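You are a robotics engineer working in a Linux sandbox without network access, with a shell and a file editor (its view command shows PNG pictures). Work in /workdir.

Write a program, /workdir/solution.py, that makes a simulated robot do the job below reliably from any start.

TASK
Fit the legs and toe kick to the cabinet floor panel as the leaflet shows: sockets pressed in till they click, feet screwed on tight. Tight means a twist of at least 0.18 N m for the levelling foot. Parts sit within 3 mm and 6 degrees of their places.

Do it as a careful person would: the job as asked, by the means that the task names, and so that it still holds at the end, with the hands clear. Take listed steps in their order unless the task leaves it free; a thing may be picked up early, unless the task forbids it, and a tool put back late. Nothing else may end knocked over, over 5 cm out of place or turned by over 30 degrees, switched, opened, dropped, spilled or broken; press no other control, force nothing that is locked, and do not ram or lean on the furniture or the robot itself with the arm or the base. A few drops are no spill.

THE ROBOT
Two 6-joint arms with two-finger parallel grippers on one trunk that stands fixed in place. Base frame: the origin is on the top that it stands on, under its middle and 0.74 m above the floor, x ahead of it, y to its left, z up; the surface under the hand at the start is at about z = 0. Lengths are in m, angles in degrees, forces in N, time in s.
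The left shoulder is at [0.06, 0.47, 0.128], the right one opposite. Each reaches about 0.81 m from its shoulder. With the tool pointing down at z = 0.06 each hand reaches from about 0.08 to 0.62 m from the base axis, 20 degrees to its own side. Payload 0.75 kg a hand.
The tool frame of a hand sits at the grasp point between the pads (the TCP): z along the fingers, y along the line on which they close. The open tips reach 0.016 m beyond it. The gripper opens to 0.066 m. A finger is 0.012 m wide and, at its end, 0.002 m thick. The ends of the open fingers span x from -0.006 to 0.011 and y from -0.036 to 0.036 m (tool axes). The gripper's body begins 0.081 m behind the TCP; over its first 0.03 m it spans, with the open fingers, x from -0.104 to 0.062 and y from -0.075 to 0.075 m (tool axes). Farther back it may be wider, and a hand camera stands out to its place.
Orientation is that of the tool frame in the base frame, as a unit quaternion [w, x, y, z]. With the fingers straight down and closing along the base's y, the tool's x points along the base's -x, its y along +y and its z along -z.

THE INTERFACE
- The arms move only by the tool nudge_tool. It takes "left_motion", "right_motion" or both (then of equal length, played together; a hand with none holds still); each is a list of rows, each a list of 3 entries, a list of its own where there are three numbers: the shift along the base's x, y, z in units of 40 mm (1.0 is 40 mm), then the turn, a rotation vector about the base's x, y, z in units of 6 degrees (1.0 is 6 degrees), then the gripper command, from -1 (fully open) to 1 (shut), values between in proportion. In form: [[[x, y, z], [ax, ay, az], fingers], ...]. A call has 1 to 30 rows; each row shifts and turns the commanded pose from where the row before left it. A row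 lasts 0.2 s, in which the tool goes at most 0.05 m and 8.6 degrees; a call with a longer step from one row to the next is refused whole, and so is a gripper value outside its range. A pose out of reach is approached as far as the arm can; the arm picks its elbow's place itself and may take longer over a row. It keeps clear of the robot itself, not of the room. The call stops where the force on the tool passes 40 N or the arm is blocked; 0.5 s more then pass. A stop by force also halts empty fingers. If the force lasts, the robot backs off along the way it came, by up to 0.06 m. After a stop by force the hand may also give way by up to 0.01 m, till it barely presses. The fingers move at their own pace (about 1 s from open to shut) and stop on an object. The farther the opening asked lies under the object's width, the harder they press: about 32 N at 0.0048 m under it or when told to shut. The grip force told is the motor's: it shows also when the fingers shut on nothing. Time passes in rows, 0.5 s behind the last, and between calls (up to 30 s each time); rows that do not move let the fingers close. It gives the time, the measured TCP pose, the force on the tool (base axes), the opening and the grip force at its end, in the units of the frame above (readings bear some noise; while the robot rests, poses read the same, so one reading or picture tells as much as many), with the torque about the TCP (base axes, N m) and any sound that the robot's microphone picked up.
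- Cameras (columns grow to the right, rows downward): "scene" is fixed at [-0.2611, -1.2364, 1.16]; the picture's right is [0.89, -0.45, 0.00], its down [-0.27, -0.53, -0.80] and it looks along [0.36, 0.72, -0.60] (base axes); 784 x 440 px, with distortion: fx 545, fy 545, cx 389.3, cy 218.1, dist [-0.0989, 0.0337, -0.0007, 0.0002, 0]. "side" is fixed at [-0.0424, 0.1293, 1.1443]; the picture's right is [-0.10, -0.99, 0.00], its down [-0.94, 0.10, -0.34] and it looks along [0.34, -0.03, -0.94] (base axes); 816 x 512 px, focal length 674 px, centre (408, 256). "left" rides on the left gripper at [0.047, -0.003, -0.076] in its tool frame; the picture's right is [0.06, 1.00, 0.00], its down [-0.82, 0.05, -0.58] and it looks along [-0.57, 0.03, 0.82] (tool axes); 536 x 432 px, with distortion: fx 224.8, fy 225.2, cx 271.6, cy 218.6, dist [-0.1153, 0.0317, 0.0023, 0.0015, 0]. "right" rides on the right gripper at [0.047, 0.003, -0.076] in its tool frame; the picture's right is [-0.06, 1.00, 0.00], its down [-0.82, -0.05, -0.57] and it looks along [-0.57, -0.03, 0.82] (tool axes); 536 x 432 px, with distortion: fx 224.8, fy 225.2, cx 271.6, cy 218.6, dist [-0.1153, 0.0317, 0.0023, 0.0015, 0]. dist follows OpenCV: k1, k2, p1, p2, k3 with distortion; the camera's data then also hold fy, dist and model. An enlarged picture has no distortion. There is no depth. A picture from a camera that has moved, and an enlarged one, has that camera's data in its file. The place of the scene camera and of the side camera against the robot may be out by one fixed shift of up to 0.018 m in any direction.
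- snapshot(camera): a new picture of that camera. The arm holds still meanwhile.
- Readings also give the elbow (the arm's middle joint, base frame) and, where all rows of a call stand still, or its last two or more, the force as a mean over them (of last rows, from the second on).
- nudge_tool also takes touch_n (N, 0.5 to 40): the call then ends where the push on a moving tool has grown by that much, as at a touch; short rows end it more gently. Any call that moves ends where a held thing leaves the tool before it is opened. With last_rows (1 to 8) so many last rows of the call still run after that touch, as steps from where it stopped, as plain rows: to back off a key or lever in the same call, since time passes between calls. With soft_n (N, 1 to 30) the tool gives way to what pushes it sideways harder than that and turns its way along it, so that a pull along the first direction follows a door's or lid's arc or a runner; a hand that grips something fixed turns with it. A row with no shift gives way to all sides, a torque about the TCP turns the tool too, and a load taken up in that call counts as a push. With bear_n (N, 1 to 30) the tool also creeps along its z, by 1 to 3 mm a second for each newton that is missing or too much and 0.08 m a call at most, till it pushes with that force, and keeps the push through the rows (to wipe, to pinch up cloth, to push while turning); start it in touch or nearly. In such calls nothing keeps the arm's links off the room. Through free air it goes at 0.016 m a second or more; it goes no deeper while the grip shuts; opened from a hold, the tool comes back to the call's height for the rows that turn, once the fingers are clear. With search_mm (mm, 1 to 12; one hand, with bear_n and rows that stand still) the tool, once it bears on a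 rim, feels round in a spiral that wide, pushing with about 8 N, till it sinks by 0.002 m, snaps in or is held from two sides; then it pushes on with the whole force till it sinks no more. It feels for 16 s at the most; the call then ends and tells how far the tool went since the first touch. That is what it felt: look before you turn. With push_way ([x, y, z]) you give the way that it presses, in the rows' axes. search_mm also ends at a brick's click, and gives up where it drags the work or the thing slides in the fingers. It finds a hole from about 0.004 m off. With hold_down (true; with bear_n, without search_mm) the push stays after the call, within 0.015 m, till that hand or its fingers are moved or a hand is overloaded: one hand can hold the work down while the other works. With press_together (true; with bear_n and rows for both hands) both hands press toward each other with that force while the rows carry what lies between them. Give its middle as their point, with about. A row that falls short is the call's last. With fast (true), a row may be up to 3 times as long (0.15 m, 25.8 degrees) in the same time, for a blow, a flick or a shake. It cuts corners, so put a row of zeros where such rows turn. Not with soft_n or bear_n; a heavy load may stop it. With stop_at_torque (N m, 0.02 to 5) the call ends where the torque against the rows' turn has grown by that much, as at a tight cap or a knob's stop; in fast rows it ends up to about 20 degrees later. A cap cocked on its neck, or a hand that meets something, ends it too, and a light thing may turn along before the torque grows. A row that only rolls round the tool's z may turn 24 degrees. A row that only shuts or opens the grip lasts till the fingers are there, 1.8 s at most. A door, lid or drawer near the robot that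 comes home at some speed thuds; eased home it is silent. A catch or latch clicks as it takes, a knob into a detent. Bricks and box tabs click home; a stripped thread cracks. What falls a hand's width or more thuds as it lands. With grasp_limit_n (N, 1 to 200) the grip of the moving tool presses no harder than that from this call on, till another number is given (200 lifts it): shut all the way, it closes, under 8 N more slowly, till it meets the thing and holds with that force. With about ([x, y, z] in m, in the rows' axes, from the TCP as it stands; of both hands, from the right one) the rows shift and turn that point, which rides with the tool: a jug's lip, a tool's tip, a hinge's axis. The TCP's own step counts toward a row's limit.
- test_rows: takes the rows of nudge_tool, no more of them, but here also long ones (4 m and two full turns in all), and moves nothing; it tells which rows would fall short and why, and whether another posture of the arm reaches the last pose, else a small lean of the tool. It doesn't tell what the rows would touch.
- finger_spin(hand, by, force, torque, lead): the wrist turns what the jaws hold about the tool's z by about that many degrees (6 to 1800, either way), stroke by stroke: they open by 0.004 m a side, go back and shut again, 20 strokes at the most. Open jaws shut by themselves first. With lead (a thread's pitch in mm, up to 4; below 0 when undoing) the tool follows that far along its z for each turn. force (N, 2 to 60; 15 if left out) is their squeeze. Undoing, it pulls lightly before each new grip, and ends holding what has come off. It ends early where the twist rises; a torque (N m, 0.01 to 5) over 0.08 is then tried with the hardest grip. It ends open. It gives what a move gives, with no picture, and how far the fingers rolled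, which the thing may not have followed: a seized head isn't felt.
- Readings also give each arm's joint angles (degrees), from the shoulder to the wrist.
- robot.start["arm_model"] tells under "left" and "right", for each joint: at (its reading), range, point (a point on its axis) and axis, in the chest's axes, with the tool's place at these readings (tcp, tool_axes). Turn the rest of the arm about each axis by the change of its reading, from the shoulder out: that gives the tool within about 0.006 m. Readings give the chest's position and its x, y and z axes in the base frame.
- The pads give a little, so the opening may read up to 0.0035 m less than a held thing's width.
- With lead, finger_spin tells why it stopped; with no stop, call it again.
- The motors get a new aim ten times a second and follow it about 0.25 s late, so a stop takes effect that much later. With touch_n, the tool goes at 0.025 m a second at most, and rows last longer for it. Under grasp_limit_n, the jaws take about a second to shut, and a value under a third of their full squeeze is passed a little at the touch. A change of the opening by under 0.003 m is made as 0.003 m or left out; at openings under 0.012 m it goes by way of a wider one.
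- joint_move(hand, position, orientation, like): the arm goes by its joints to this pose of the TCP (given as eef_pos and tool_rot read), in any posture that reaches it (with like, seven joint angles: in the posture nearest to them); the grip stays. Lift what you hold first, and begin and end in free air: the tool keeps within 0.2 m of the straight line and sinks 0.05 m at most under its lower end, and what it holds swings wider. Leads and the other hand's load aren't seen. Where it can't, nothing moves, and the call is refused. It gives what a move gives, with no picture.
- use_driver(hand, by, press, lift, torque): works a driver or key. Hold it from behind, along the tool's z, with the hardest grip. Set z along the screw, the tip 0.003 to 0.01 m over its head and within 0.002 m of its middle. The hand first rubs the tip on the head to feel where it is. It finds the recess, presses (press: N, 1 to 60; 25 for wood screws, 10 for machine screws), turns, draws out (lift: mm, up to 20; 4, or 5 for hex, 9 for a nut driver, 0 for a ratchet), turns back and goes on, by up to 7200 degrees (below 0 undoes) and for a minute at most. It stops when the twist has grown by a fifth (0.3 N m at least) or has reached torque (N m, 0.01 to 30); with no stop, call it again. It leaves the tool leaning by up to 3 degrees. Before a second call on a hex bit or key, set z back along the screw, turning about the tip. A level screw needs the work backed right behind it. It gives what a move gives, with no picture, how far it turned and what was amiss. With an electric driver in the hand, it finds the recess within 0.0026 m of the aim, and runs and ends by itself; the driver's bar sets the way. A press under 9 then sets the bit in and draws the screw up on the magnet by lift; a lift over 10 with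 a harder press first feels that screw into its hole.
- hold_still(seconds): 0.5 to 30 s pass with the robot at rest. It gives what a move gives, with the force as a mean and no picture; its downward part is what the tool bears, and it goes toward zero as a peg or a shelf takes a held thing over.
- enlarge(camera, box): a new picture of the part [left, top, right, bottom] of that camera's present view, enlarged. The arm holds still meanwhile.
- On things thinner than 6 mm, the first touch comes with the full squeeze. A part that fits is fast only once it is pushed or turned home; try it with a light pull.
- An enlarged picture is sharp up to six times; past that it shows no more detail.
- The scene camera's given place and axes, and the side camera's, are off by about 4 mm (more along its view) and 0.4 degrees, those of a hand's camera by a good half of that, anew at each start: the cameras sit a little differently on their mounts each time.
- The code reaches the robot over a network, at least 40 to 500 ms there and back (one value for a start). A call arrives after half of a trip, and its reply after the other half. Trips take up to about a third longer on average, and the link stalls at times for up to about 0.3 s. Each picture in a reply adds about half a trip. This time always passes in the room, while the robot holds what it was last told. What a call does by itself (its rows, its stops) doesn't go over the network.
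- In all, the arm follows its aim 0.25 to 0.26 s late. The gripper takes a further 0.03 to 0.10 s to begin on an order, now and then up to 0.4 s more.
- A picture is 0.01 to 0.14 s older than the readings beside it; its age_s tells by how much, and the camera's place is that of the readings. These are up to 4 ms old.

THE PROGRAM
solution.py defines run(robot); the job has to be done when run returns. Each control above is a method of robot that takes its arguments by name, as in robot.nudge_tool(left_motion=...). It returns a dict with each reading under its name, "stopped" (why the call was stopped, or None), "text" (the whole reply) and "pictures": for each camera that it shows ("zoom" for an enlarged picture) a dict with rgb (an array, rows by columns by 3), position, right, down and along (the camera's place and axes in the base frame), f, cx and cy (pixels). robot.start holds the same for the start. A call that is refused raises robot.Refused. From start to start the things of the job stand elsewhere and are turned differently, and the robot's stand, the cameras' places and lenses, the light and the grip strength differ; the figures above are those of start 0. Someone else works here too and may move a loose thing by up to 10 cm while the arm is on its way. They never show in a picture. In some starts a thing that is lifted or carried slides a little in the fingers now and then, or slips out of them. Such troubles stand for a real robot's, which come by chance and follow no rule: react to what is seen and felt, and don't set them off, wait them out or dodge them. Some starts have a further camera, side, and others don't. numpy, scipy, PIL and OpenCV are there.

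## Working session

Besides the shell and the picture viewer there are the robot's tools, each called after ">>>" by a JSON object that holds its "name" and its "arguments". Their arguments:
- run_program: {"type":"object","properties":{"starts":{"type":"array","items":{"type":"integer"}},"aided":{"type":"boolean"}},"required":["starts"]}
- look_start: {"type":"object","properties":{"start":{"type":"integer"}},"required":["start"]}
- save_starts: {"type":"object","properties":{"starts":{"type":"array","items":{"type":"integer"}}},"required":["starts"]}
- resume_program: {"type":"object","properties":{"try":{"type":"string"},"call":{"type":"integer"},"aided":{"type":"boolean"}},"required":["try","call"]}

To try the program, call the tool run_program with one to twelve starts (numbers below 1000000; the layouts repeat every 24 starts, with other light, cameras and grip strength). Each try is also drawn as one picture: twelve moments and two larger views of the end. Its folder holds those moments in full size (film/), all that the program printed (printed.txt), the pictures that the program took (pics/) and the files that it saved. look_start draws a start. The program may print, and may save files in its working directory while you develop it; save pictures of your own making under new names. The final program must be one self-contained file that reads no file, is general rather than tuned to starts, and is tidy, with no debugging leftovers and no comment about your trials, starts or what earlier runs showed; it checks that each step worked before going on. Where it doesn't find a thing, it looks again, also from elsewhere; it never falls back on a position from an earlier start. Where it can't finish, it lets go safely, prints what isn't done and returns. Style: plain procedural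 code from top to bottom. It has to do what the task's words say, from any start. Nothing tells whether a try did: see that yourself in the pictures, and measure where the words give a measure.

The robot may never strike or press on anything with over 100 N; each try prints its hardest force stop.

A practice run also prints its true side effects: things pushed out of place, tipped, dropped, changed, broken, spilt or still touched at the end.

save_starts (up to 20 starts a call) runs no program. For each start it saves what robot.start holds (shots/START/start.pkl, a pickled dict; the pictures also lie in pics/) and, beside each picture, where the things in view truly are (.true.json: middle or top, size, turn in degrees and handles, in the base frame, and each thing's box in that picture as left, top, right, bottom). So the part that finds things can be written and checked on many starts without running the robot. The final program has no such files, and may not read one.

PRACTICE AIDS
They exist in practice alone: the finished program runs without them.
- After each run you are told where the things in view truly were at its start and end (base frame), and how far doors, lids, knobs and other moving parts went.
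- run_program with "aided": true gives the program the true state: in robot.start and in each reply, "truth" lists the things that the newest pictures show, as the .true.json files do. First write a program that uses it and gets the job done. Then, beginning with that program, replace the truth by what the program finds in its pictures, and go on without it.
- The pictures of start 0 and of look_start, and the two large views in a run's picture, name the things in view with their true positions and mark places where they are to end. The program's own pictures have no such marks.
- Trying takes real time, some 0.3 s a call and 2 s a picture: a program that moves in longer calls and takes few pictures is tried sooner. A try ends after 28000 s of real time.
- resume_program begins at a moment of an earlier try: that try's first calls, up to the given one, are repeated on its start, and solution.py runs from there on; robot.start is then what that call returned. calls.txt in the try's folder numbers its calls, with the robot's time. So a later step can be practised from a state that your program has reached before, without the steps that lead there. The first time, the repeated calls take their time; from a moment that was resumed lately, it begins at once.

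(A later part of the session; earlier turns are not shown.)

```bash
cd /workdir && cat src/50_arm.py src/60_search.py src/62_find.py
```

```text
# ---------------------------------------------------------------- the arms

UPPER_ARM = np.array([0.05955, 0.0, 0.3])
FOREARM = 0.3
WRIST_TO_TOOL = 0.1998
LONGEST_REACH = 0.596
JOINT_RANGES = np.array([[-168, 168], [-97, 64], [25, 172], [-100, 100], [12, 119], [-167, 167]]) * DEG
JOINT_PLAY = np.array([0.3, 0.55, 0.38, 0.09, 0.07, 0.2]) * DEG
JOINT_STIFFNESS = np.array([100, 265, 227, 40, 45, 30])
JOINT_SAG = np.array([0, 2.1, 1.9, 3.0, 3.5, 0]) * DEG
WIDEST_GAP = 66 * MM
LEFT_CAMERA_PLACE = np.array([47, -2.85, -75.55]) * MM


def pitch(angle):
    return pose(matrix=rotation([0, angle, 0]))


def forward(arm, joints):
    """The tool's pose at these six joint angles."""
    spin = -arm["side"]
    elbow = pose(arm["shoulder"], spin * joints[0]) @ pitch(joints[1]) @ pose(UPPER_ARM) @ pitch(joints[2])
    wrist = elbow @ pose(FOREARM * UP, spin * joints[3]) @ pitch(joints[4])
    return wrist @ pose(WRIST_TO_TOOL * UP, spin * joints[5])


def levers(arm, joints, point=(0, 0, 0)):
    """How a point of the tool moves with each joint: one row for each."""
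    spot = apply(forward(arm, joints), point)
    return np.array([apply(forward(arm, joints + 1e-4 * unit), point) - spot for unit in np.eye(6)]) / 1e-4


def wrist_of(tool):
    return tool[:3, 3] - WRIST_TO_TOOL * tool[:3, 2]


def wrist_angles(arm, joints, orientation):
    """The last three joint angles that, after the first three of these, give the tool this orientation."""
    spin = -arm["side"]
    rest = rotation([0, -joints[1] - joints[2], 0]) @ rotation([0, 0, -spin * joints[0]]) @ orientation
    return [spin * np.arctan2(rest[1, 2], rest[0, 2]), np.arccos(np.clip(rest[2, 2], -1, 1)),
            spin * np.arctan2(rest[2, 1], -rest[2, 0])]


def inverse(arm, tool):
    """The joint angles for this pose of the tool, elbow up; the arm stretches towards a pose out of reach."""
    x, y, z = wrist_of(tool) - arm["shoulder"]
    upper, kink = norm(UPPER_ARM), np.arctan2(UPPER_ARM[0], UPPER_ARM[2])
    bend = np.arccos(np.clip((x * x + y * y + z * z - upper ** 2 - FOREARM ** 2) / (2 * upper * FOREARM), -1, 1))
    lean = np.arctan2(np.hypot(x, y), z) - np.arctan2(FOREARM * np.sin(bend), upper + FOREARM * np.cos(bend))
    joints = [-arm["side"] * np.arctan2(y, x), lean - kink, bend + kink]
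    return np.r_[joints, wrist_angles(arm, joints, tool[:3, :3])]


def stretch_of(arm, tool):
    return norm(wrist_of(tool) - arm["shoulder"])


def in_reach(arm, tool):
    if stretch_of(arm, tool) > LONGEST_REACH:
        return False
    joints = inverse(arm, tool)
    return np.all((joints > JOINT_RANGES[:, 0]) & (joints < JOINT_RANGES[:, 1]))


def tool_down(position, yaw):
    """Fingers straight down, with the camera looking along the heading yaw."""
    return pose(position, yaw) @ pitch(np.pi)


def camera_pose(picture):
    axes = np.c_[picture["right"], picture["down"], picture["along"]]
    return pose(picture["position"], matrix=Rotation.from_matrix(axes).as_matrix())


def tool_reading(reply, name):
    turn = Rotation.from_quat(np.roll(reply[name + "_tool_rot"], -1))
    return pose(reply[name + "_eef_pos"], matrix=turn.as_matrix())


def make_arm(start, name, side):
    """An arm's state. The true joint angles are the readings plus the offsets, found by calibration.

    The place that a picture gives for its camera is out by one fixed shift in the base frame.
    """
    lens, tool = start["pictures"][name], tool_reading(start, name)
    mount = pose(LEFT_CAMERA_PLACE * [1, side, 1], matrix=(inv(tool) @ camera_pose(lens))[:3, :3])
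    shoulder = np.array([0.06, 0.47 * side, 0.128])
    arm = {"name": name, "side": side, "given_shoulder": shoulder, "shoulder": shoulder, "given_mount": mount,
           "mount": mount, "offsets": np.zeros(6), "play": np.zeros(6), "opening": WIDEST_GAP, "load": None,
           "clicked": False, "lens": lens, "lens_shift": lens["position"] - (tool @ mount)[:3, 3]}
    note_readings(arm, start)
    return arm


def note_readings(arm, reply):
    """Take the joint angles from a reply, and refine them by the tool's position, which reads more finely."""
    name, nominal = arm["name"], arm | {"shoulder": arm["given_shoulder"]}
    joints = np.delete(reply[name + "_joint angles"], 2) * DEG
    slopes, miss = levers(nominal, joints), reply[name + "_eef_pos"] - forward(nominal, joints)[:3, 3]
    arm["readings"] = joints + slopes @ np.linalg.solve(slopes.T @ slopes + 0.15 ** 2 * np.eye(3), miss)
    arm["gap"] = reply[name + "_finger_gap"]


def joints_of(arm):
    return arm["readings"] + arm["offsets"]


def tool_of(arm):
    return forward(arm, joints_of(arm))


def command_for(arm, readings, play):
    """The commanded pose at which the joints rest at these readings: ahead by their play, and above by their sag."""
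    return forward(arm, readings + play + JOINT_SAG * levers(arm, readings, -0.11 * UP)[:, 2])


def row(arm, step=np.zeros(6)):
    closure = 1 - 2 * arm["opening"] / WIDEST_GAP
    return [(step[:3] / (40 * MM)).tolist(), (step[3:] / (6 * DEG)).tolist(), float(closure)]


def nudge(robot, arm, rows, **options):
    reply = robot.nudge_tool(**{arm["name"] + "_motion": rows}, **options)
    note_readings(arm, reply)
    arm["clicked"] |= "snap" in reply["text"]
    if reply["stopped"]:
        arm["play"] = np.zeros(6)
    return reply


def rows_along(arm, path, pace=1.0):
    """Rows that lead through these joint angles. Each joint is led ahead by its play, so that it follows at once."""
    rows, joints = [], joints_of(arm)
    command = command_for(arm, arm["readings"], arm["play"])
    for goal in path:
        whole = difference(forward(arm, goal), forward(arm, joints))
        count = int(max(norm(whole[:3]) / (36 * MM), np.abs(goal - joints).max() / (8.2 * DEG)) / pace) + 1
        moving = np.abs(goal - joints) > np.maximum(JOINT_PLAY / 8, 0.02 * DEG)
        arm["play"] = np.where(moving, np.sign(goal - joints) * JOINT_PLAY, arm["play"])
        for between in np.linspace(joints, goal, count + 1)[1:]:
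            following = command_for(arm, between - arm["offsets"], arm["play"])
            step = difference(following, command)
            parts = int(max(norm(step[:3]) / (49 * MM), norm(step[3:]) / (8.5 * DEG)) / max(pace, 1)) + 1
            rows += [row(arm, step / parts)] * parts
            command = following
        joints = goal
    return rows


def move(robot, arm, path, pace=1.0, rest=1, **options):
    """Lead the arm through a list of joint angles. Gives the last reply, which tells whether it was stopped."""
    if pace > 1:
        options["fast"] = True
    # Where a joint moves little, what it falls short by shows its play; not so while a nearly straight elbow swings.
    telling = (np.abs(path[-1] - joints_of(arm)) < 1.5 * DEG) | [True, False, False, False, False, False]
    telling[1] &= telling[2] or min(path[-1][2], joints_of(arm)[2]) > 55 * DEG
    q0, p0 = joints_of(arm), arm["play"]  #dbg
    rows = rows_along(arm, path, pace) + [row(arm)] * rest
    for first in range(0, len(rows), 30):
        reply = nudge(robot, arm, rows[first:first + 30], **options)
        if reply["stopped"]:
            return reply
    MOVES.append((SPY.n, arm["name"], q0, p0, list(path), arm["play"], joints_of(arm), reply[arm["name"] + "_ft_force"], arm["load"] is not None))  #dbg
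    arm["play"] = np.clip(arm["play"] + telling * (path[-1] - joints_of(arm)), -JOINT_PLAY, JOINT_PLAY)
    return reply


def line(arm, start, goal):
    """Joint angles along the straight line from one pose of the tool to another."""
    step = difference(goal, start)
    count = int(max(norm(step[:3]) / (18 * MM), norm(step[3:]) / (6 * DEG))) + 1
    return [inverse(arm, displaced(start, step * share)) for share in np.linspace(0, 1, count + 1)[1:]]


def go_straight(robot, arm, goal, rest=1):
    """Tells whether the tool got there unhindered."""
    return not move(robot, arm, line(arm, tool_of(arm), goal), 0.6, rest)["stopped"]


def swung(arm, joints, goal, point):
    """These joint angles with the wrist, which has the least play, swung so that a point of the tool is where the goal
    has it. Also gives the angle of that swing."""
    spot = apply(goal, point)
    planned, actual = wrist_of(goal) - spot, wrist_of(forward(arm, joints)) - spot
    swing = np.cross(planned, actual) / norm(planned) / norm(actual)
    return np.r_[joints[:3], wrist_angles(arm, joints, rotation(swing) @ goal[:3, :3])], norm(swing)


def settle(robot, arm, goal, point, tolerance):
    """Bring the tool to the goal so that a point that rides with it is within the tolerance, seen from above."""
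    before = np.full(3, np.inf)
    for _ in range(6):
        tool = tool_of(arm)
        miss, turn = apply(goal, point) - apply(tool, point), difference(goal, tool)[3:]
        log('    settle', miss / MM, turn / DEG, arm["play"] / DEG)  #dbg
        log('    short:', [l for l in SPY.last["text"].split("\n") if 'short' in l]) if norm(miss) > 12 * MM else None  #dbg
        level, upright = abs(miss[2]) < 2 * MM, norm(turn[:2]) < 1.2 * DEG and abs(turn[2]) < 0.6 * DEG
        hindered = norm(miss) > 18 * MM or norm(miss) > 6 * MM and norm(miss - before) < 1 * MM
        if hindered or level and upright and norm(miss[:2]) < tolerance:
            break
        before = miss
        joints, swing = swung(arm, joints_of(arm), goal, point)
        if move(robot, arm, [joints if level and swing < 0.9 * DEG else inverse(arm, goal)], rest=2)["stopped"]:
            return False
    miss = apply(goal, point) - apply(tool_of(arm), point)
    return norm(miss[:2]) < 4 * MM and abs(miss[2]) < 6 * MM


def urge(robot, arm, change):
    """Change the motors' aims by these angles. What the joints don't follow stays in their play, as a push."""
    aim = arm["readings"] + arm["play"]
    step = difference(*(command_for(arm, arm["readings"], arm["play"] + more) for more in (change, 0)))
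    parts = int(max(norm(step[:3]) / (20 * MM), norm(step[3:]) / (4 * DEG))) + 1
    reply = nudge(robot, arm, [row(arm, step / parts)] * parts + [row(arm)] * 2)
    if not reply["stopped"]:
        arm["play"] = aim + change - arm["readings"]
    return reply


def set_fingers(robot, arm, opening):
    arm["opening"] = opening
    return nudge(robot, arm, [row(arm)])


def look(robot, arm, around=None):
    """A view from the arm's camera: all of it, or enlarged round some points of the base frame."""
    lens = arm["lens"]
    size = np.array(lens["rgb"].shape[1::-1])
    low, high = np.zeros(2), size
    if around is not None:
        local = apply(inv(tool_of(arm) @ arm["mount"]), around)
        flat = np.clip(local[:, :2] / np.maximum(local[:, 2:], 0.01), -1.5, 1.5)
        pixels = flat * (1 + lens["dist"][0] * np.minimum(np.sum(flat ** 2, axis=1), 1))[:, None] * lens["f"]
        half = size * np.clip(np.max(np.ptp(pixels, axis=0) / size) / 2 + 0.04, 0.1, 0.5)
        middle = np.clip((pixels.min(axis=0) + pixels.max(axis=0)) / 2 + [lens["cx"], lens["cy"]], half, size - half)
        low, high = middle - half, middle + half
    t0 = tool_of(arm)  #dbg
    picture = robot.enlarge(camera=arm["name"], box=[int(edge) for edge in (*low, *high)])["pictures"]["zoom"]
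    tool = pose(-arm["lens_shift"]) @ camera_pose(picture) @ inv(arm["given_mount"])
    arm["readings"] = inverse(arm | {"shoulder": arm["given_shoulder"]}, tool)
    log('  crept', rel(tool_of(arm), t0)) if norm(rel(tool_of(arm), t0)[:3]) > 0.8 else None  #dbg
    return aligned({"rgb": picture["rgb"], "f": picture["f"], "centre": np.array([picture["cx"], picture["cy"]]),
                    "arm": arm, "readings": arm["readings"], "fingers": fingers(arm["gap"])})


def aligned(view):
    """The view with its camera and the fingers in it placed by the arm's present calibration."""
    arm = view["arm"]
    tool = forward(arm, view["readings"] + arm["offsets"])
    return view | {"camera": tool @ arm["mount"], "blockers": [(view["fingers"], tool, 2 * MM)]}


# ---------------------------------------------------------------- searching the table

CELL = 3 * MM
GRID = np.stack(np.meshgrid(np.arange(-0.06, 0.76, CELL), np.arange(-0.75, 0.81, CELL), indexing="ij"), axis=-1)
WHITE, PLAIN, GREY, DARK, ORANGE, EDGE = range(6)


def dotted(outline, count):
    """So many points on each side of an outline."""
    shares = (np.arange(count) + 0.5) / count
    return np.concatenate([outline + share * (np.roll(outline, -1, axis=0) - outline) for share in shares])


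def lined_up(start, end, count):
    return np.linspace(start, end, count) * MM


# For each kind: the range of turns to try, and probes as (points at one height, look, whether it is to show there).
ROUND_PROBES = [(circle(width, 32, sides=12), DARK, width < 52) for width in (30, 46, 62, 84)]
PROBES = {
    "panel": (180 * DEG, [(dotted(rectangle(310, 250, 18), 5), WHITE, True),
                          (dotted(rectangle(370, 310, 18), 5), WHITE, False)]),
    "leaflet": (15 * DEG, [(dotted(rectangle(80, 405, 10, centre=(52, 0)), 7), PLAIN, True),
                           (dotted(rectangle(104, 435, 10, centre=(50, 0)), 7), PLAIN, False)]),
    "socket": (0, ROUND_PROBES),
    "foot": (0, ROUND_PROBES),
    "leg": (0, [(circle(14, z, sides=4), GREY, True) for z in (10, 50, 80)]
            + [(circle(width, z, sides=8), GREY, False) for width, z in ((50, 32), (38, 80))]),
    "clip": (360 * DEG, [(dotted(rectangle(35, 35, 10), 2), ORANGE, True), (rectangle(12, 12, 10), ORANGE, False),
                         (lined_up((0, 26, 10), (0, 40, 10), 3), ORANGE, True)]),
    "board": (180 * DEG, [(lined_up((-165, y, 92), (165, y, 92), 16), EDGE, y != 0) for y in (-8, 0, 0, 8)]
              + [(lined_up((-x, 0, 92), (x, 0, 92), 2), EDGE, x == 170) for x in (160, 170)]),
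}


def looks_of(view):
    """Masks of the pixels that are white, colourless, grey, dark, orange, on an edge and clear of the fingers.

    Colours are judged against the wood of the table.
    """
    tone = np.log(cv2.GaussianBlur(view["rgb"].astype(np.float32), (0, 0), 0.7) + 6)
    warmth, redness, light = tone[..., 0] - tone[..., 2], tone[..., 0] - tone[..., 1], tone[..., 1]
    height, width = light.shape
    pixels = np.stack(np.meshgrid(np.arange(1.5, width, 4), np.arange(1.5, height, 4)), axis=-1)
    free = ~hidden(on_plane(view, pixels.reshape(-1, 2), 0), view["camera"][:3, 3], *view["blockers"][0])
    free = cv2.resize(free.reshape(pixels.shape[:2]).astype(np.float32), (width, height)) > 0.9
    lit = free & (light >= np.percentile(light[free], 25))
    wood = lit & (warmth > np.percentile(warmth[lit], 90) - 0.2)
    plain = warmth < np.median(warmth[wood]) - 0.22
    white = plain & (tone[..., 2] > np.median(tone[..., 2][wood]) + 0.15)
    grey = plain & (light < np.median(light[wood]))
    dark = (light < np.median(light[wood]) - 0.6) & (warmth < np.median(warmth[wood]))
    orange = (redness > np.median(redness[wood]) + 0.28) & ~plain
    slope = sum(np.sum(slope ** 2, axis=2) for slope in slopes_of(view))
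    edge = slope / (slope + (2 * FAINT_EDGE) ** 2)
    return (np.dstack([white, plain, grey, dark, orange, edge, free]) * free[..., None] * 255).astype(np.uint8)


def evidence(views, z):
    """For each cell of the grid at height z, the share of the views that show each look. Steep views count most."""
    points = np.dstack([GRID, np.full(GRID.shape[:2], z)])
    total = np.zeros((*GRID.shape[:2], 7), np.float32)
    for view in views:
        if "looks" not in view:
            view["looks"] = looks_of(view)
        rays = points - view["camera"][:3, 3]
        weight = (rays[..., 2] ** 2 / np.sum(rays ** 2, axis=2)) ** 2
        pixels = project(view, points)[0].astype(np.float32)
        total += cv2.remap(view["looks"], pixels, None, cv2.INTER_LINEAR) * weight[..., None]
    return total[..., :6] / (total[..., 6:] + 5)


def candidates(views, kind, count, maps, base=0.0, allowed=True):
    """The likeliest poses of a thing that stands at height base, with their scores. maps keeps the evidence."""
    turns, probes = PROBES[kind]
    reach = max(norm(points[:, :2], axis=1).max() for points, _, _ in probes)
    border, layers = int(reach / CELL) + 1, []
    for points, look_, wanted in probes:
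        z = round(base + points[0, 2], 3)
        if z not in maps:
            maps[z] = evidence(views, z)
        layer = np.pad(maps[z][..., look_], border)
        layers.append((layer if wanted else 1 - layer) / len(points) / len(probes))
    rows, columns = GRID.shape[:2]
    best, best_yaw = np.zeros((2, rows, columns))
    for yaw in np.linspace(-turns / 2, turns / 2, int(turns * reach / CELL) + 1):
        score = np.zeros((rows, columns), np.float32)
        for (points, _, _), layer in zip(probes, layers):
            for i, j in np.round(apply(pose(yaw=yaw), points)[:, :2] / CELL).astype(int) + border:
                score += layer[i:i + rows, j:j + columns]
        best_yaw[score > best] = yaw
        best = np.maximum(best, score * allowed)
    found = []
    for _ in range(count):
        cell = np.unravel_index(best.argmax(), best.shape)
        found.append((pose([*GRID[cell], base], best_yaw[cell]), best[cell]))
        best[norm(GRID - GRID[cell], axis=2) < 35 * MM] = 0
    return found


# How far a guess may be out, in x, y, z and about them.
STANDING = [6 * MM, 6 * MM, 2 * MM, 0.3 * DEG, 0.3 * DEG, 12 * DEG]
RELEASED = [3 * MM] * 3 + [DEG, DEG, 3 * DEG]
HELD = [3 * MM] * 3 + [2 * DEG] * 3
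SLID = [5 * MM] * 3 + [6 * DEG] * 3
FIXED = [1e-5] * 6

SHIFTS = np.array([[0, 0, 0], [4, 0, 0], [-4, 0, 0], [0, 4, 0], [0, -4, 0]]) * MM
OTHER_TURNS = {"socket": (0, 30, 60), "leg": (0, 30, 60)}
FAIR_SCORE = {"socket": 0.76, "foot": 0.76, "leg": 0.74, "clip": 0.78, "board": 0.68}
USUAL_SHARE = {"socket": 0.7, "foot": 0.8, "leg": 0.62, "clip": 0.62, "board": 0.62}
GOOD_CLOSE_SHARE = {"socket": 0.68, "foot": 0.62, "leg": 0.65, "clip": 0.78, "board": 0.6}
LEAST_CLOSE_SHARE = {"socket": 0.45, "foot": 0.43, "leg": 0.43, "clip": 0.47, "board": 0.33}
LEAST_QUALITY = 0.53
RACK_HEIGHT = 10 * MM


def best_views(views, kind, frame):
    """The few views that show most of a thing, from near and from above."""
    def merit(view):
        eye = view["camera"][:3, 3]
        shown = inside_picture(view, project(view, corners)[0]) & ~hidden(corners, eye, *view["blockers"][0])
        return shown.mean() ** 3 * (eye[2] - frame[2, 3]) / norm(eye - frame[:3, 3]) ** 2

    corners = corners_of(kind, frame)
    merits = np.array([merit(view) for view in views])
    return [views[i] for i in np.argsort(-merits)[:3] if merits[i] > 0.4 * merits.max()]


def eyes_seen(view, frame):
    """How well a board's eyes show where this pose has them, by their edges and their dark tone; 0 if hidden."""
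    def tones(points):
        pixels = project(view, points)[0]
        columns, rows = np.round(pixels[inside_picture(view, pixels)]).astype(int).T
        return view["rgb"][rows, columns, 0]

    # The plates that bear the eyes only count from well in front; seen edge on, they are lost in the board's outline.
    board, camera = SHAPES["board"], view["camera"][:3, 3]
    behind = -8.2 * MM if apply(inv(frame), camera)[1] < -50 * MM else -10 * MM
    eyes = board | {"samples": board["samples"][board["samples"][:, 1] < behind]}
    edges = len(visible_edges(view, eyes, frame)) * (fit([view], eyes, frame, FIXED, 1.5 * MM)[1] - 0.18)
    points = apply(frame, np.concatenate([circle(13, 46, eye, 8) for eye in EYES]))
    for blocker in [(board["solids"][:1], frame, MM), *view["blockers"]]:
        points = points[~hidden(points, camera, *blocker)]
    wood = tones(apply(frame, lined_up((-160, 0, 92), (160, 0, 92), 20)))
    return edges + np.sum(np.clip(4.5 - 10.0 * tones(points) / np.median(wood), -1, 1)) if len(wood) else edges


def examine(views, kind, guess, spread=STANDING, blockers=()):
    """Fit a standing part near the guess. Gives its pose and its quality: how well it fits, 1 being as usual.

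    Which way round a board stands is told by its eyes.
    """
    views = [view | {"blockers": [*view["blockers"], *blockers]} for view in best_views(views, kind, guess)]
    fits = [fit(views, SHAPES[kind], guess @ pose(yaw=turn * DEG), spread, 7 * MM)
            for turn in OTHER_TURNS.get(kind, (0,))]
    frame, share = max(fits, key=lambda result: result[1])
    if kind == "board":
        twin = fit(views, SHAPES[kind], frame @ pose(yaw=np.pi), spread, 7 * MM)
        if sum(eyes_seen(view, twin[0]) - eyes_seen(view, frame) for view in views) > 0:
            frame, share = twin
    return frame, share / USUAL_SHARE[kind]


def fit_across(view, guess, spread):
    """Like examine, for a side view of a board that may have slid lengthwise: its ends and its eyes tell how far."""
    def merit(result):
        eyes = eyes_seen(view, result[0])
        return result[1] + min(eyes, 10) / 30 + eyes / 100 + 0.6 * fit([view], ends, result[0], FIXED, MM)[1]

    def fits_round(frame, shifts):
        return [examine([view], "board", frame @ pose([x * MM, 0, z * MM]), spread) for x, z in shifts]

    samples = SHAPES["board"]["samples"]
    ends = SHAPES["board"] | {"samples": samples[(np.abs(samples[:, 0]) > 169 * MM) & (np.abs(samples[:, 3]) < 0.5)]}
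    rough = max(fits_round(guess, [(x, 0) for x in range(-24, 25, 6)]), key=merit)
    return max([rough, *fits_round(rough[0], [(-3, -2), (-3, 2), (3, -2), (3, 2)])], key=merit)


def fit_close(view, kind, guess, spread, others, wider):
    """A part's pose in a close view, or None. If the guess fits poorly, the others are tried with a wider spread."""
    fits = [fit([view], SHAPES[kind], guess, spread, spread[0] + MM)]
    if fits[0][1] < GOOD_CLOSE_SHARE[kind]:
        fits += [fit([view], SHAPES[kind], other, wider, wider[0] + MM) for other in others]
    frame, share = max(fits, key=lambda result: result[1] + 0.04 * (result is fits[0]))
    log('  ' + ('load' if spread is HELD else 'left' if spread is RELEASED else 'seen'), kind, round(share, 2), rel(nearest_turn(kind, frame, guess), guess), round(fits[0][1], 2), truth_near(frame, kind) or '')  #dbg
    save(view, [(SHAPES[kind], frame)], 'close') if len(fits) > 1 else None  #dbg
    if kind == "board":
        # A close view runs along the board and hardly tells where its ends are, so the guess stands in that direction.
        spot = np.array(GRIPS[kind][0][0]) * MM
        frame = frame @ pose((apply(inv(frame) @ guess, spot) - spot) * [1, 0, 0])
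    return nearest_turn(kind, frame, guess) if share > LEAST_CLOSE_SHARE[kind] else None


def missing(world):
    return [kind for kind, total in PARTS.items() if len(of_kind(world, kind)) < total]


def add_part(world, kind, frame):
    """Add a part to the world, unless that place is taken or none of its kind is missing."""
    thing = {"kind": kind, "pose": frame, "done": False}
    thing["site"] = site_of(world, thing)
    others = all_but(world, world["panel"])
    apart = distance_to(corners_of(kind, frame), others).min() > -3 * MM
    apart &= all(spacing(frame, other["pose"]) > 25 * MM for other in others)
    if kind in missing(world) and (apart if thing["site"] is None else thing["site"] in free_sites(world, kind)):
        world["things"].append(thing)


def find_parts(world, views):
    """Add those missing parts that the views show to the world. Gives the spots that deserve a closer look."""
    cells = np.c_[GRID.reshape(-1, 2), np.full(GRID[..., 0].size, 9 * MM)]
    to_panel = distance_to(cells, [world["panel"]]).reshape(GRID.shape[:2])
    vacant = distance_to(cells + 15 * MM * UP, world["things"]).reshape(GRID.shape[:2]) > 5 * MM
    near = np.any([norm(GRID - arm["shoulder"][:2], axis=2) < 0.72 for arm in world["arms"]], axis=0)
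    vacant &= near & (GRID[..., 0] > -20 * MM)
    maps, found = {}, []
    for kind in missing(world):
        grounds = [(0.0, to_panel > 0), (PANEL_TOP, to_panel < 0)] + [(RACK_HEIGHT, to_panel > 0)] * (kind == "board")
        for base, ground in grounds:
            for guess, score in candidates(views, kind, 6 * PARTS[kind], maps, base, vacant & ground):
                doubt = max(0.0, FAIR_SCORE[kind] - score)
                if doubt < 0.1:
                    frame, quality = examine(views, kind, guess)
                    if 0.25 < quality < 0.7:
                        frame, quality = examine(views, kind, frame)
                    found.append((frame, quality - 3 * doubt, kind))
        seats = [seat(world, kind, site) for site in free_sites(world, kind) if kind in world["begun"]]
        for place in seats + [raised(place, -THREAD_LENGTH) for place in seats if kind == "foot"]:
            found.append((*examine(views, kind, place, STANDING, blockers_near(world, place)), kind))
    found.sort(key=lambda result: -result[1])
    for frame, quality, kind in found:
        if quality > LEAST_QUALITY:
            add_part(world, kind, frame)
    log('  found', [(kind, round(quality, 2), frame[:3, 3].round(3).tolist()) for frame, quality, kind in found[:22]], 'missing', missing(world))  #dbg
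    return [frame[:3, 3] for frame, _, kind in found
            if kind in missing(world) and distance_to([frame[:3, 3] + 25 * MM * UP], world["things"])[0] > 5 * MM]
```

```bash
cd /workdir && cat src/65_calib.py src/70_plan.py src/75_survey.py src/90_main.py
```

```text
# ---------------------------------------------------------------- calibration

def hole_marks(view, frame):
    """The panel's holes that show as dark spots where this pose puts them: their places on it and their pixels."""
    holes = np.c_[HOLES, np.full(len(HOLES), PANEL_TOP / MM)] * MM
    pixels, depth = project(view, apply(frame, holes))
    shown = inside_picture(view, pixels, 14) & ~hidden(apply(frame, holes), view["camera"][:3, 3], *view["blockers"][0])
    marks = []
    for hole, pixel, radius in zip(holes[shown], pixels[shown], 8 * MM * view["f"] / depth[shown]):
        size = 2 * int(radius + 1) + 1
        patch = cv2.getRectSubPix(view["rgb"][..., 2].astype(np.float32), (size, size), tuple(pixel))
        dark = np.clip((0.85 - patch / np.percentile(patch, 75)) / 0.4, 0, 1)
        offsets = np.arange(size) - size // 2
        shift = np.array([dark.sum(axis=0) @ offsets, dark.sum(axis=1) @ offsets]) / max(dark.sum(), 1e-6)
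        if dark.max() > 0.4 and dark.mean() < 0.4 and norm(shift) < radius / 3:
            marks.append(np.r_[hole, pixel + shift])
    return np.array(marks) if len(marks) >= max(6, 0.7 * shown.sum()) else None


def sight_panel(view, guess, search=True):
    """The panel's pose in one view and the marks of its holes, or None."""
    def guesses():
        yield guess
        for place, _ in candidates([view], "panel", 3, {}) if search else ():
            yield from (place, place @ pose(yaw=np.pi))

    for start in guesses():
        for reach in (8 * MM, 20 * MM):
            frame, share = fit([view], SHAPES["panel"], start, [25 * MM] * 3 + [6 * DEG] * 3, reach)
            marks = hole_marks(view, frame) if share > 0.7 else None
            if marks is not None:
                return frame, marks
    return None


def calibrate(arms, panel, sightings):
    """Find the joint offsets, the camera mounts and the panel's place that explain all sightings of its holes."""
    def set_up(values):
        for arm, own in zip(arms, values[3:].reshape(2, 15)):
            arm.update(offsets=own[:6], shoulder=arm["given_shoulder"] + own[6:9],
                       mount=displaced(arm["given_mount"], own[9:]))
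        return pose([*values[:2], 0], values[2])

    def misfit(values):
        place = set_up(values)
        misses = [project(aligned(view), apply(place, marks[:, :3]))[0] - marks[:, 3:] for view, marks in sightings]
        return np.r_[np.concatenate(misses).ravel() / 0.4, values[3:] / spread]

    offsets, shoulder = [0.6 * DEG] * 3 + [3 * DEG] * 3, [8 * MM, 8 * MM, 1.5 * MM]
    spread = np.tile(offsets + shoulder + [2.5 * MM] * 3 + [0.25 * DEG] * 3, 2)
    start = least_squares(misfit, np.r_[panel[:2, 3], yaw_of(panel), np.zeros(30)], x_scale=0.01, max_nfev=10).x
    return set_up(least_squares(misfit, start, x_scale=0.01, loss="soft_l1", f_scale=2, max_nfev=10).x)


# ---------------------------------------------------------------- planning

CARRYING_HEIGHT = 0.165
FINGERTIP = 13 * MM
RELAY_COST = 3.0
LEANS = (0, 8, -8, 16, -16, 24, -24, 32, -32)


def grasps(kind, ways=1):
    """The grasps of a part: the tool's pose in its frame, from above and leaning about the line on which the fingers
    close, with the part's width, the opening to come with and a cost for all but the first way to grip it."""
    def tool(spot, heading, lean):
        return tool_down((spot + 5 * abs(np.sin(lean)) * UP) * MM, heading) @ pitch(lean) @ pose(-FINGERTIP * UP)

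    return [dict(tool=tool(spot, heading * DEG, lean * DEG), width=width * MM, opening=opening * MM, cost=5 * way)
            for way, (spot, width, opening, headings) in enumerate(GRIPS[kind][:ways])
            for heading in headings for lean in LEANS]


def way_in(kind):
    """From how far above its seat a part is led straight down."""
    return (FITS[kind]["touch"] + 14) * MM


@cache
def bare_hand(opening):
    return shape(fingers(opening) + HAND_BODY, step=12)["samples"][:, :3]


def hand_points(opening, load=None):
    """Points on the hand and on what it holds, in the tool's frame."""
    points = [bare_hand(opening)]
    if load is not None:
        points.append(apply(load["hold"], SHAPES[load["kind"]]["samples"][::5, :3]))
    return np.concatenate(points)


def room(points, tools, things):
    """The least distance, up to 30 mm, between these things and the points, carried through these poses of the tool."""
    swept, least = np.concatenate([apply(tool, points) for tool in tools]), 30 * MM
    for thing in things:
        corners, near = corners_of(thing["kind"], thing["pose"]), swept
        for axis, extent in enumerate(corners.T):
            near = near[(near[:, axis] > extent.min() - least) & (near[:, axis] < extent.max() + least)]
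        if len(near):
            least = min(least, distance_to(near, [thing]).min())
    return least


def drawn_in(arm, tool, reach=LONGEST_REACH - 0.1 * MM):
    """The pose, shifted towards the shoulder as far as is needed to have the wrist within this distance of it."""
    offset = wrist_of(tool) - arm["shoulder"]
    share = min(1.0, np.sqrt(max(reach ** 2 - offset[2] ** 2, 0.01)) / norm(offset[:2]))
    return pose([*(offset[:2] * (share - 1)), 0]) @ tool


def ascent(arm, tool, points):
    """Poses from this one up to where the lowest of the points clears everything on the table."""
    rise = max(0.0, CARRYING_HEIGHT - apply(tool, points)[:, 2].min())
    return [drawn_in(arm, raised(tool, height)) for height in np.linspace(0, rise, int(rise / (25 * MM)) + 2)]


def route(world, arm, goal):
    """Joint angles that lead up, across and down to the goal, round the tall things if they are in the way."""
    points = hand_points(arm["opening"], arm["load"])
    up, down = ascent(arm, tool_of(arm), points), ascent(arm, goal, points)[::-1]
    best = None
    for reach, lift in ((LONGEST_REACH, 0), (0.53, 0), (0.47, 0), (0.56, 0.06), (0.5, 0.06), (0.52, 0.12), (0.41, 0)):
        stops = [up[-1], *(drawn_in(arm, raised(end, lift), reach) for end in (up[-1], down[0])), down[0]]
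        across = [inverse(arm, stop) for stop in stops]
        swept = [forward(arm, joints) for a, b in zip(across, across[1:])
                 for joints in np.linspace(a, b, int(np.abs(b - a).max() / (5 * DEG)) + 2)[1:-1]]
        spare = min(room(points, swept + stops[1:3], all_but(world, arm["load"])), 20 * MM)
        if best is None or spare > best[0] + 2 * MM:
            best = spare, across
        if spare == 20 * MM:
            break
    log('  route spare', round(best[0] / MM)) if best[0] < 15 * MM else None  #dbg
    return [inverse(arm, tool) for tool in up[1:-1]] + best[1] + [inverse(arm, tool) for tool in down[1:]]


def strain(arm, tool, height):
    """How awkward it is for the arm to come straight down to this pose from that height; infinite if it can't."""
    if not (in_reach(arm, raised(tool, height)) and in_reach(arm, tool)):
        return np.inf
    stretch = max(0.0, stretch_of(arm, tool) - 0.55) / 0.05
    return (tilt_of(tool) / (12 * DEG)) ** 2 + 0.5 * stretch + 0.3 * (inverse(arm, tool)[5] / (120 * DEG)) ** 2


def crowding(world, arm, thing, grasp, place):
    """A cost for how near the hand and the part come to other things on the way down to a place, and for earlier
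    failures there with much the same grasp."""
    kind, tool = thing["kind"], place @ grasp["tool"]
    hand, loaded = hand_points(grasp["opening"]), hand_points(grasp["width"], thing | {"hold": inv(grasp["tool"])})
    others = [other for other in all_but(world, thing, world["panel"])
              if other.get("site") is None or spacing(other["pose"], place) > 15 * MM]
    beside = [] if over_panel(world, place) else [world["panel"]]
    above = [high for high in ascent(arm, tool, loaded) if high[2, 3] > tool[2, 3] + way_in(kind)]
    spare = room(loaded, above + [raised(tool, way_in(kind))], others)
    spare = min(max(spare, 2 * MM) if place is thing["pose"] else spare,
                room(hand, [tool, raised(tool, 15 * MM)] + ascent(arm, tool, hand), others + beside))
    offsets = [difference(tool, failed) for name, failed in world["snags"] if name == arm["name"]]
    failures = sum(norm(offset[:3]) < 25 * MM and norm(offset[3:]) < 20 * DEG for offset in offsets)
    return np.inf if spare < 1 * MM else (max(0.0, 14 * MM - spare) / (6 * MM)) ** 2 + 6 * failures


def plan(world, things, places, care=1, ways=1):
    """The cheapest way to take one of these parts to one of these places: (cost, arm, part, grasp, place).

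    care: how many times an awkward posture counts at the place. ways: how many ways to grip the part are open.
    """
    kind, options = things[0]["kind"], []
    for arm in world["arms"]:
        for grasp in grasps(kind, ways):
            ends = [care * strain(arm, place @ grasp["tool"], way_in(kind)) for place in places]
            for thing in things if min(ends) < np.inf else ():
                start = grasp["cost"] + strain(arm, thing["pose"] @ grasp["tool"], 45 * MM)
                options += [(start + end, arm, thing, grasp, place) for end, place in zip(ends, places)]
    best = (np.inf,)
    for cost, arm, thing, grasp, place in sorted(options, key=lambda option: option[0]):
        if cost >= best[0]:
            break
        cost += crowding(world, arm, thing, grasp, thing["pose"])
        if cost < best[0]:
            cost += crowding(world, arm, thing, grasp, place)
        if cost < best[0]:
            best = cost, arm, thing, grasp, place
    return best


def free_spots(world, kind):
    """Poses at which a part can stand free on the panel or the table, those that both arms reach best first."""
    panel, spots = world["panel"], []
    outline = SHAPES[kind]["samples"][::12, :3] * [1, 1, 0]
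    for x in np.arange(0.18, 0.4, 0.025):
        for y in np.arange(-0.15, 0.16, 0.025):
            on_panel = np.all(np.abs(apply(inv(panel["pose"]), [x, y, 0])[:2]) < [0.13, 0.1])
            spots += [pose([x, y, PANEL_TOP * on_panel], yaw_of(panel["pose"]) + turn)
                      for turn in np.arange(0, 359 / TURNS_ALIKE[kind], 45) * DEG]
    points = np.concatenate([apply(raised(spot, 22 * MM if spot[2, 3] else 10 * MM), outline) for spot in spots])
    spare = distance_to(points, [thing for thing in world["things"] if thing is not any_load(world)])
    spare = spare.reshape(len(spots), -1).min(axis=1)
    costs = [max(norm(spot[:2, 3] - arm["shoulder"][:2]) for arm in world["arms"]) for spot in spots]
    return [spots[i] for i in np.argsort(costs - 3 * np.minimum(spare, 22 * MM)) if spare[i] > 12 * MM]


def any_load(world):
    return next((arm["load"] for arm in world["arms"] if arm["load"] is not None), None)


def plan_relay(world, things, places, care):
    """Like plan, but to a free spot from which the part goes on to one of the places more easily."""
    kind = things[0]["kind"]
    onward = [(plan(world, [{"kind": kind, "pose": spot}], places, care)[0], spot)
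              for spot in free_spots(world, kind)[:16]]
    best = (np.inf,)
    for cost, spot in sorted(onward, key=lambda option: option[0]):
        if cost + RELAY_COST >= best[0] - 0.5:
            break
        first, *way = plan(world, things, all_turns(kind, spot), ways=2)
        if first + cost + RELAY_COST < best[0]:
            best = first + cost + RELAY_COST, *way
    return best


def plan_strokes(world, foot):
    """The arm, the grasp and the falling turns of it with which a foot is best screwed on; or None."""
    hand, others = hand_points(WIDEST_GAP), all_but(world, foot)
    turns, centre, best = np.arange(720, 0, -8) * DEG, pose(foot["pose"][:3, 3]), (0, None)
    for arm in world["arms"]:
        for grasp in grasps("foot")[:len(LEANS)]:
            tools = [centre @ pose(yaw=turn) @ grasp["tool"] for turn in turns[:45]]
            usable = [in_reach(arm, tool) and stretch_of(arm, tool) < 0.59 and abs(inverse(arm, tool)[5]) < 160 * DEG
                      and room(hand, [tool, raised(tool, -THREAD_LENGTH)], others) > 2 * MM for tool in tools] * 2
            for first in range(45):
                count = usable[first:].index(False)
                merit = min(count * 8 * DEG, 300 * DEG) - 2 * tilt_of(grasp["tool"]) + 70 * DEG
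                if count > 4 and merit > best[0]:
                    best = merit, (arm, grasp, turns[first:first + count])
    return best[1]


# ---------------------------------------------------------------- getting to know the table

# Ways to look at a spot: so many degrees aside and so many metres short of it, at this height, with this roll.
STANCES = [(0, 0.08, 0.25, 0), (-8, 0.1, 0.24, -95), (8, 0.04, 0.2, -50), (0, 0.03, 0.15, 0), (0, 0.16, 0.19, 60),
           (12, 0.07, 0.2, 100), (-10, 0.12, 0.28, 30), (10, 0.12, 0.28, -30), (0, 0.0, 0.22, -120)]

# Stations from which an arm's camera covers its side of the table.
SWEEP = [(75, 0.33, 0.3, 0, -90), (52, 0.33, 0.3, 0, -90), (29, 0.33, 0.3, 0, -90), (6, 0.33, 0.3, 0, -90),
         (-17, 0.33, 0.3, 0, -90), (-40, 0.3, 0.3, 0, -90), (-18, 0.48, 0.28, 14, 0), (10, 0.48, 0.28, 14, 0),
         (38, 0.48, 0.28, 14, 0)]
OTHER_SWEEPS = [(8, -0.06, -0.02, 0, -25), (16, 0.02, -0.04, 0, 25), (-6, -0.04, 0.02, 0, 0)]


def make_world(start):
    """All that is known of the arms and the table. The panel is first looked for between the hands."""
    arms = [make_arm(start, "left", 1), make_arm(start, "right", -1)]
    panel = {"kind": "panel", "pose": pose([np.mean([tool_of(arm)[0, 3] for arm in arms]), 0, 0])}
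    stands = [{"kind": "pedestal", "pose": pose(arm["shoulder"] * [1, 1, 0])} for arm in arms]
    things = [{"kind": "pole", "pose": pose()}, *stands, panel]
    return {"arms": arms, "panel": panel, "things": things, "snags": [], "hints": [], "sweeps": 0, "begun": set()}


def station(arm, bearing, radius, height, lean=0.0, roll=0.0):
    """A pose of the tool by its bearing from the shoulder (degrees, towards the middle) and its distance."""
    spot = pose(arm["shoulder"] * [1, 1, 0], -arm["side"] * bearing * DEG) @ pose([radius, 0, height])
    return spot @ pitch(np.pi - lean * DEG) @ pose(yaw=arm["side"] * roll * DEG)


def facing(arm, target, aside, short, height, roll):
    """A pose of the tool whose camera has the target in its free field beside the fingers."""
    x, y, _ = target - arm["shoulder"]
    bearing = aside - arm["side"] * np.arctan2(y, x) / DEG
    tool = station(arm, bearing, np.clip(np.hypot(x, y) - short, 0.22, 0.49), height, 0, roll)
    for _ in range(3):
        ray = target - (tool @ arm["mount"])[:3, 3]
        tool = turned(tool, np.cross(tool[:3, :3] @ [-0.12, 0, 0.99], ray / norm(ray)), tool[:3, 3])
    return drawn_in(arm, tool)


def park(robot, world, arm):
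    goal = station(arm, 0, 0.3, 0.28)
    if norm(difference(goal, tool_of(arm))[:3]) > 30 * MM:
        move(robot, arm, route(world, arm, goal))


def travel(robot, world, arm, goal, rest=2):
    """Park the other arm and take this one to the goal. Tells whether it got there unhindered."""
    for other in world["arms"]:
        if other is not arm:
            park(robot, world, other)
    return not move(robot, arm, route(world, arm, goal), rest=rest)["stopped"]


def safe_among(world, arm, tools):
    """Those of these poses that the arm can take with room to spare."""
    hand, others = hand_points(arm["opening"], arm["load"]), all_but(world, arm["load"])
    return [tool for tool in tools if in_reach(arm, tool) and room(hand, [tool], others) > 10 * MM]


def views_from(robot, world, arm, tools):
    """A view from each of these poses that the arm can safely take."""
    views = []
    for tool in safe_among(world, arm, tools):
        travel(robot, world, arm, tool, rest=3)
        views.append(look(robot, arm))
    return views


def survey(robot, world):
    """Calibrate both arms on the panel's holes and look over the whole table. Tells whether both saw the panel."""
    panel, views, sightings = world["panel"], [], []

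    def count(arm):
        return sum(view["arm"] is arm for view, _ in sightings)

    def learn_from(view):
        sighting = sight_panel(aligned(view), panel["pose"], search=len(sightings) < 2 or not count(view["arm"]))
        if sighting:
            sightings.append((view, sighting[1]))
            panel["pose"] = calibrate(world["arms"], panel["pose"] if sightings[1:] else sighting[0], sightings)

    for arm in world["arms"]:
        for number, stance in enumerate(STANCES):
            if number < 6 or count(arm) < 4:
                for view in views_from(robot, world, arm, [facing(arm, panel["pose"][:3, 3], *stance)]):
                    views.append(view)
                    learn_from(view)
        views += views_from(robot, world, arm, [station(arm, *place) for place in SWEEP])
    for view in views:
        if all(view is not used for used, _ in sightings):
            learn_from(view)
    log('sightings', [count(arm) for arm in world["arms"]], np.array([np.sqrt(((project(aligned(v), apply(panel['pose'], m[:, :3]))[0] - m[:, 3:]) ** 2).mean()) for v, m in sightings]))  #dbg
    if min(count(arm) for arm in world["arms"]) < 2:
        return False
    views = [aligned(view) for view in views]
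    behind = GRID[..., 0] > corners_of("panel", panel["pose"])[:, 0].max()
    world["things"].append({"kind": "leaflet", "pose": candidates(views, "leaflet", 1, {}, 0, behind)[0][0]})
    world["hints"] = find_parts(world, views)[:6]
    surveyed(world, views)  #dbg
    return True


def views_of_spot(robot, world, spot):
    """Views of a spot and what is round it, by the nearer arm."""
    arm = min(world["arms"], key=lambda arm: norm(spot - arm["shoulder"]))
    stances = [(0, 0.06, 0.22, 0), (-8, 0.1, 0.2, -80), (8, 0.1, 0.2, 60)]
    return views_from(robot, world, arm, [facing(arm, spot, *stance) for stance in stances])


def look_again(robot, world):
    """Look for the missing parts: where something was seen or lost, else all over the table from new stations."""
    if world["hints"]:
        spot = world["hints"].pop(0)
        log('look again at', spot)  #dbg
        world["hints"] = [hint for hint in world["hints"] if norm((hint - spot)[:2]) > 60 * MM]
        views = views_of_spot(robot, world, spot)
        if views:
            find_parts(world, views)
    else:
        world["sweeps"] += 1
        log('sweep again')  #dbg
        change = np.array(OTHER_SWEEPS[world["sweeps"] - 1])
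        views = [view for arm in world["arms"]
                 for view in views_from(robot, world, arm, [station(arm, *(change + place)) for place in SWEEP])]
        world["hints"] = find_parts(world, views)[:4]
    save_views(world, views)  #dbg


def forget(world, thing):
    """Note that a part is no longer where it was, so that it is looked for round there."""
    log('lost', thing["kind"], thing["pose"][:3, 3])  #dbg
    world["things"] = all_but(world, thing)
    world["hints"].insert(0, thing["pose"][:3, 3] * [1, 1, 0])
    world["sweeps"] = 0


def track_panel(robot, world, arm, search=True):
    """Look where the panel is now, as this hand sees it; what is fitted to it goes with it. Tells whether it was found.

    Without search it is only looked for within a few millimetres.
    """
    panel, view = world["panel"], look(robot, arm)
    fitted = [thing for thing in all_but(world, arm["load"]) if thing.get("site") is not None]
    members = [(SHAPES[thing["kind"]], inv(panel["pose"]) @ thing["pose"]) for thing in fitted]
    thinned = [(member | {"samples": member["samples"][::3]}, place) for member, place in members]
    model = joined([(SHAPES["panel"], pose()), *thinned])
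    if arm["load"] is not None:
        arm["load"]["pose"] = tool_of(arm) @ arm["load"]["hold"]
    blockers, last = blockers_near(world, panel["pose"], *fitted), levelled(panel["pose"], 0)

    def guesses():
        yield from ((last, reach * MM) for reach in ((5, 15, 35) if search else (2.5,)))
        for place, _ in candidates([view], "panel", 2, {}) if search else ():
            yield place @ pose(yaw=np.pi * (abs(yaw_of(inv(place) @ last)) > np.pi / 2)), 20 * MM

    best, found = 0.55, None
    for guess, reach in guesses():
        spread = [reach, reach, 1.5 * MM, 0.25 * DEG, 0.25 * DEG, reach * 5]
        frame, share = fit([view], model, guess, spread, reach, blockers)
        own = [(member["solids"], frame @ place, 1.5 * MM) for member, place in members]
        own_share = fit([view], SHAPES["panel"], frame, FIXED, MM, blockers + own)[1]
        quality = max((own_share + min(1, 2 * share)) / 2, 1.3 * share)
        log('  panel', search, round(quality, 2), round(share, 2), rel(frame, panel["pose"]))  #dbg
        if quality > best:
            best, found = quality, frame
        if best > 0.8:
            break
    save(view, [(model, last if found is None else found, (0, 255, 0), blockers)], 'panel') if best < 0.8 else None  #dbg
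    if found is not None:
        shift = found @ inv(panel["pose"])
        for thing in [panel, *fitted]:
            thing["pose"] = shift @ thing["pose"]
    return found is not None


def blockers_near(world, frame, *spared):
    """The parts that may hide something at this place, as fit takes them."""
    return [(SHAPES[thing["kind"]]["solids"], thing["pose"], 1.5 * MM) for thing in all_but(world, *spared)
            if thing["kind"] in PARTS and spacing(thing["pose"], frame) < 0.3]


# ---------------------------------------------------------------- the job

def bring(robot, world, loose):
    """Take one of these loose parts to a free site, or to a spot from which it gets there more easily."""
    kind = loose[0]["kind"]
    sites = free_sites(world, kind)
    places = [place for site in sites for place in all_turns(kind, seat(world, kind, site))]
    care = 3 if kind == "socket" else 1
    direct = plan(world, loose, places, care)
    relay = plan_relay(world, loose, places, care) if direct[0] > RELAY_COST + 0.5 else direct
    if min(direct[0], relay[0]) == np.inf:
        log('no plan', kind)  #dbg
        forget(world, loose[0])
        return
    _, arm, thing, grasp, place = relay if relay[0] < direct[0] else direct
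    log('plan', kind, round(direct[0], 1), round(relay[0], 1), arm["name"], round(tilt_of(grasp["tool"]) / DEG), grasp["cost"], thing["pose"][:3, 3], place[:3, 3])  #dbg
    if take(robot, world, arm, thing, grasp):
        thing["origin"] = thing["pose"]
        if site_of(world, thing) in sites:
            press_home(robot, world, arm, site_of(world, thing))
        elif relay[0] < direct[0]:
            put_down(robot, world, arm, place)
        else:
            fit_part(robot, world, arm, min(sites, key=lambda site: spacing(seat(world, kind, site), place)), place)


def carry_out(robot, world, kind):
    """Do one step of the leaflet: fit all parts of this kind. Tells whether they are all done."""
    world["begun"].add(kind)
    for _ in range(8 + 5 * PARTS[kind]):
        while missing(world) and (world["hints"] or world["sweeps"] < (3 if kind in missing(world) else 1)):
            look_again(robot, world)
        checkpoint(world, 'loop')  #dbg
        undone = [thing for thing in of_kind(world, kind) if not thing["done"]]
        begun = [thing for thing in undone if thing["site"] is not None]
        if not undone:
            break
        if not begun:
            bring(robot, world, undone)
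        elif kind == "foot":
            screw_tight(robot, world, begun[0])
        else:
            press_again(robot, world, begun[0])
    return count_done(world, kind) == PARTS[kind]


def count_done(world, kind):
    return sum(thing["done"] for thing in of_kind(world, kind))


def finish(robot, world):
    """Do the steps in their order. Screwing may leave a leg leaning or the board aside, so these are then trued up."""
    for checks_left in (3, 2, 1, 0):
        if not all(carry_out(robot, world, kind) for kind in PARTS) or not checks_left:
            break
        if all([true_up(robot, world, thing) for thing in of_kind(world, "foot") + of_kind(world, "board")]):
            break


def assemble(robot, world):
    if not survey(robot, world):
        print("The panel was not found.")
        return
    finish(robot, world)


def clear_away(robot, world):
    """Stand down whatever is still held and take both hands out of the way."""
    for arm in world["arms"]:
        if arm["load"] is not None:
            put_aside(robot, world, arm)
        set_fingers(robot, arm, WIDEST_GAP)
        park(robot, world, arm)


def run(robot):
    world = make_world(robot.start)
    for stage in (assemble, clear_away):
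        try:
            stage(robot, world)
        except robot.Refused as refusal:
            print("The robot refused a call:", refusal)
    for kind, total in PARTS.items():
        if count_done(world, kind) < total:
            print(f"Not done: {total - count_done(world, kind)} of {total} of the part '{kind}'.")
```

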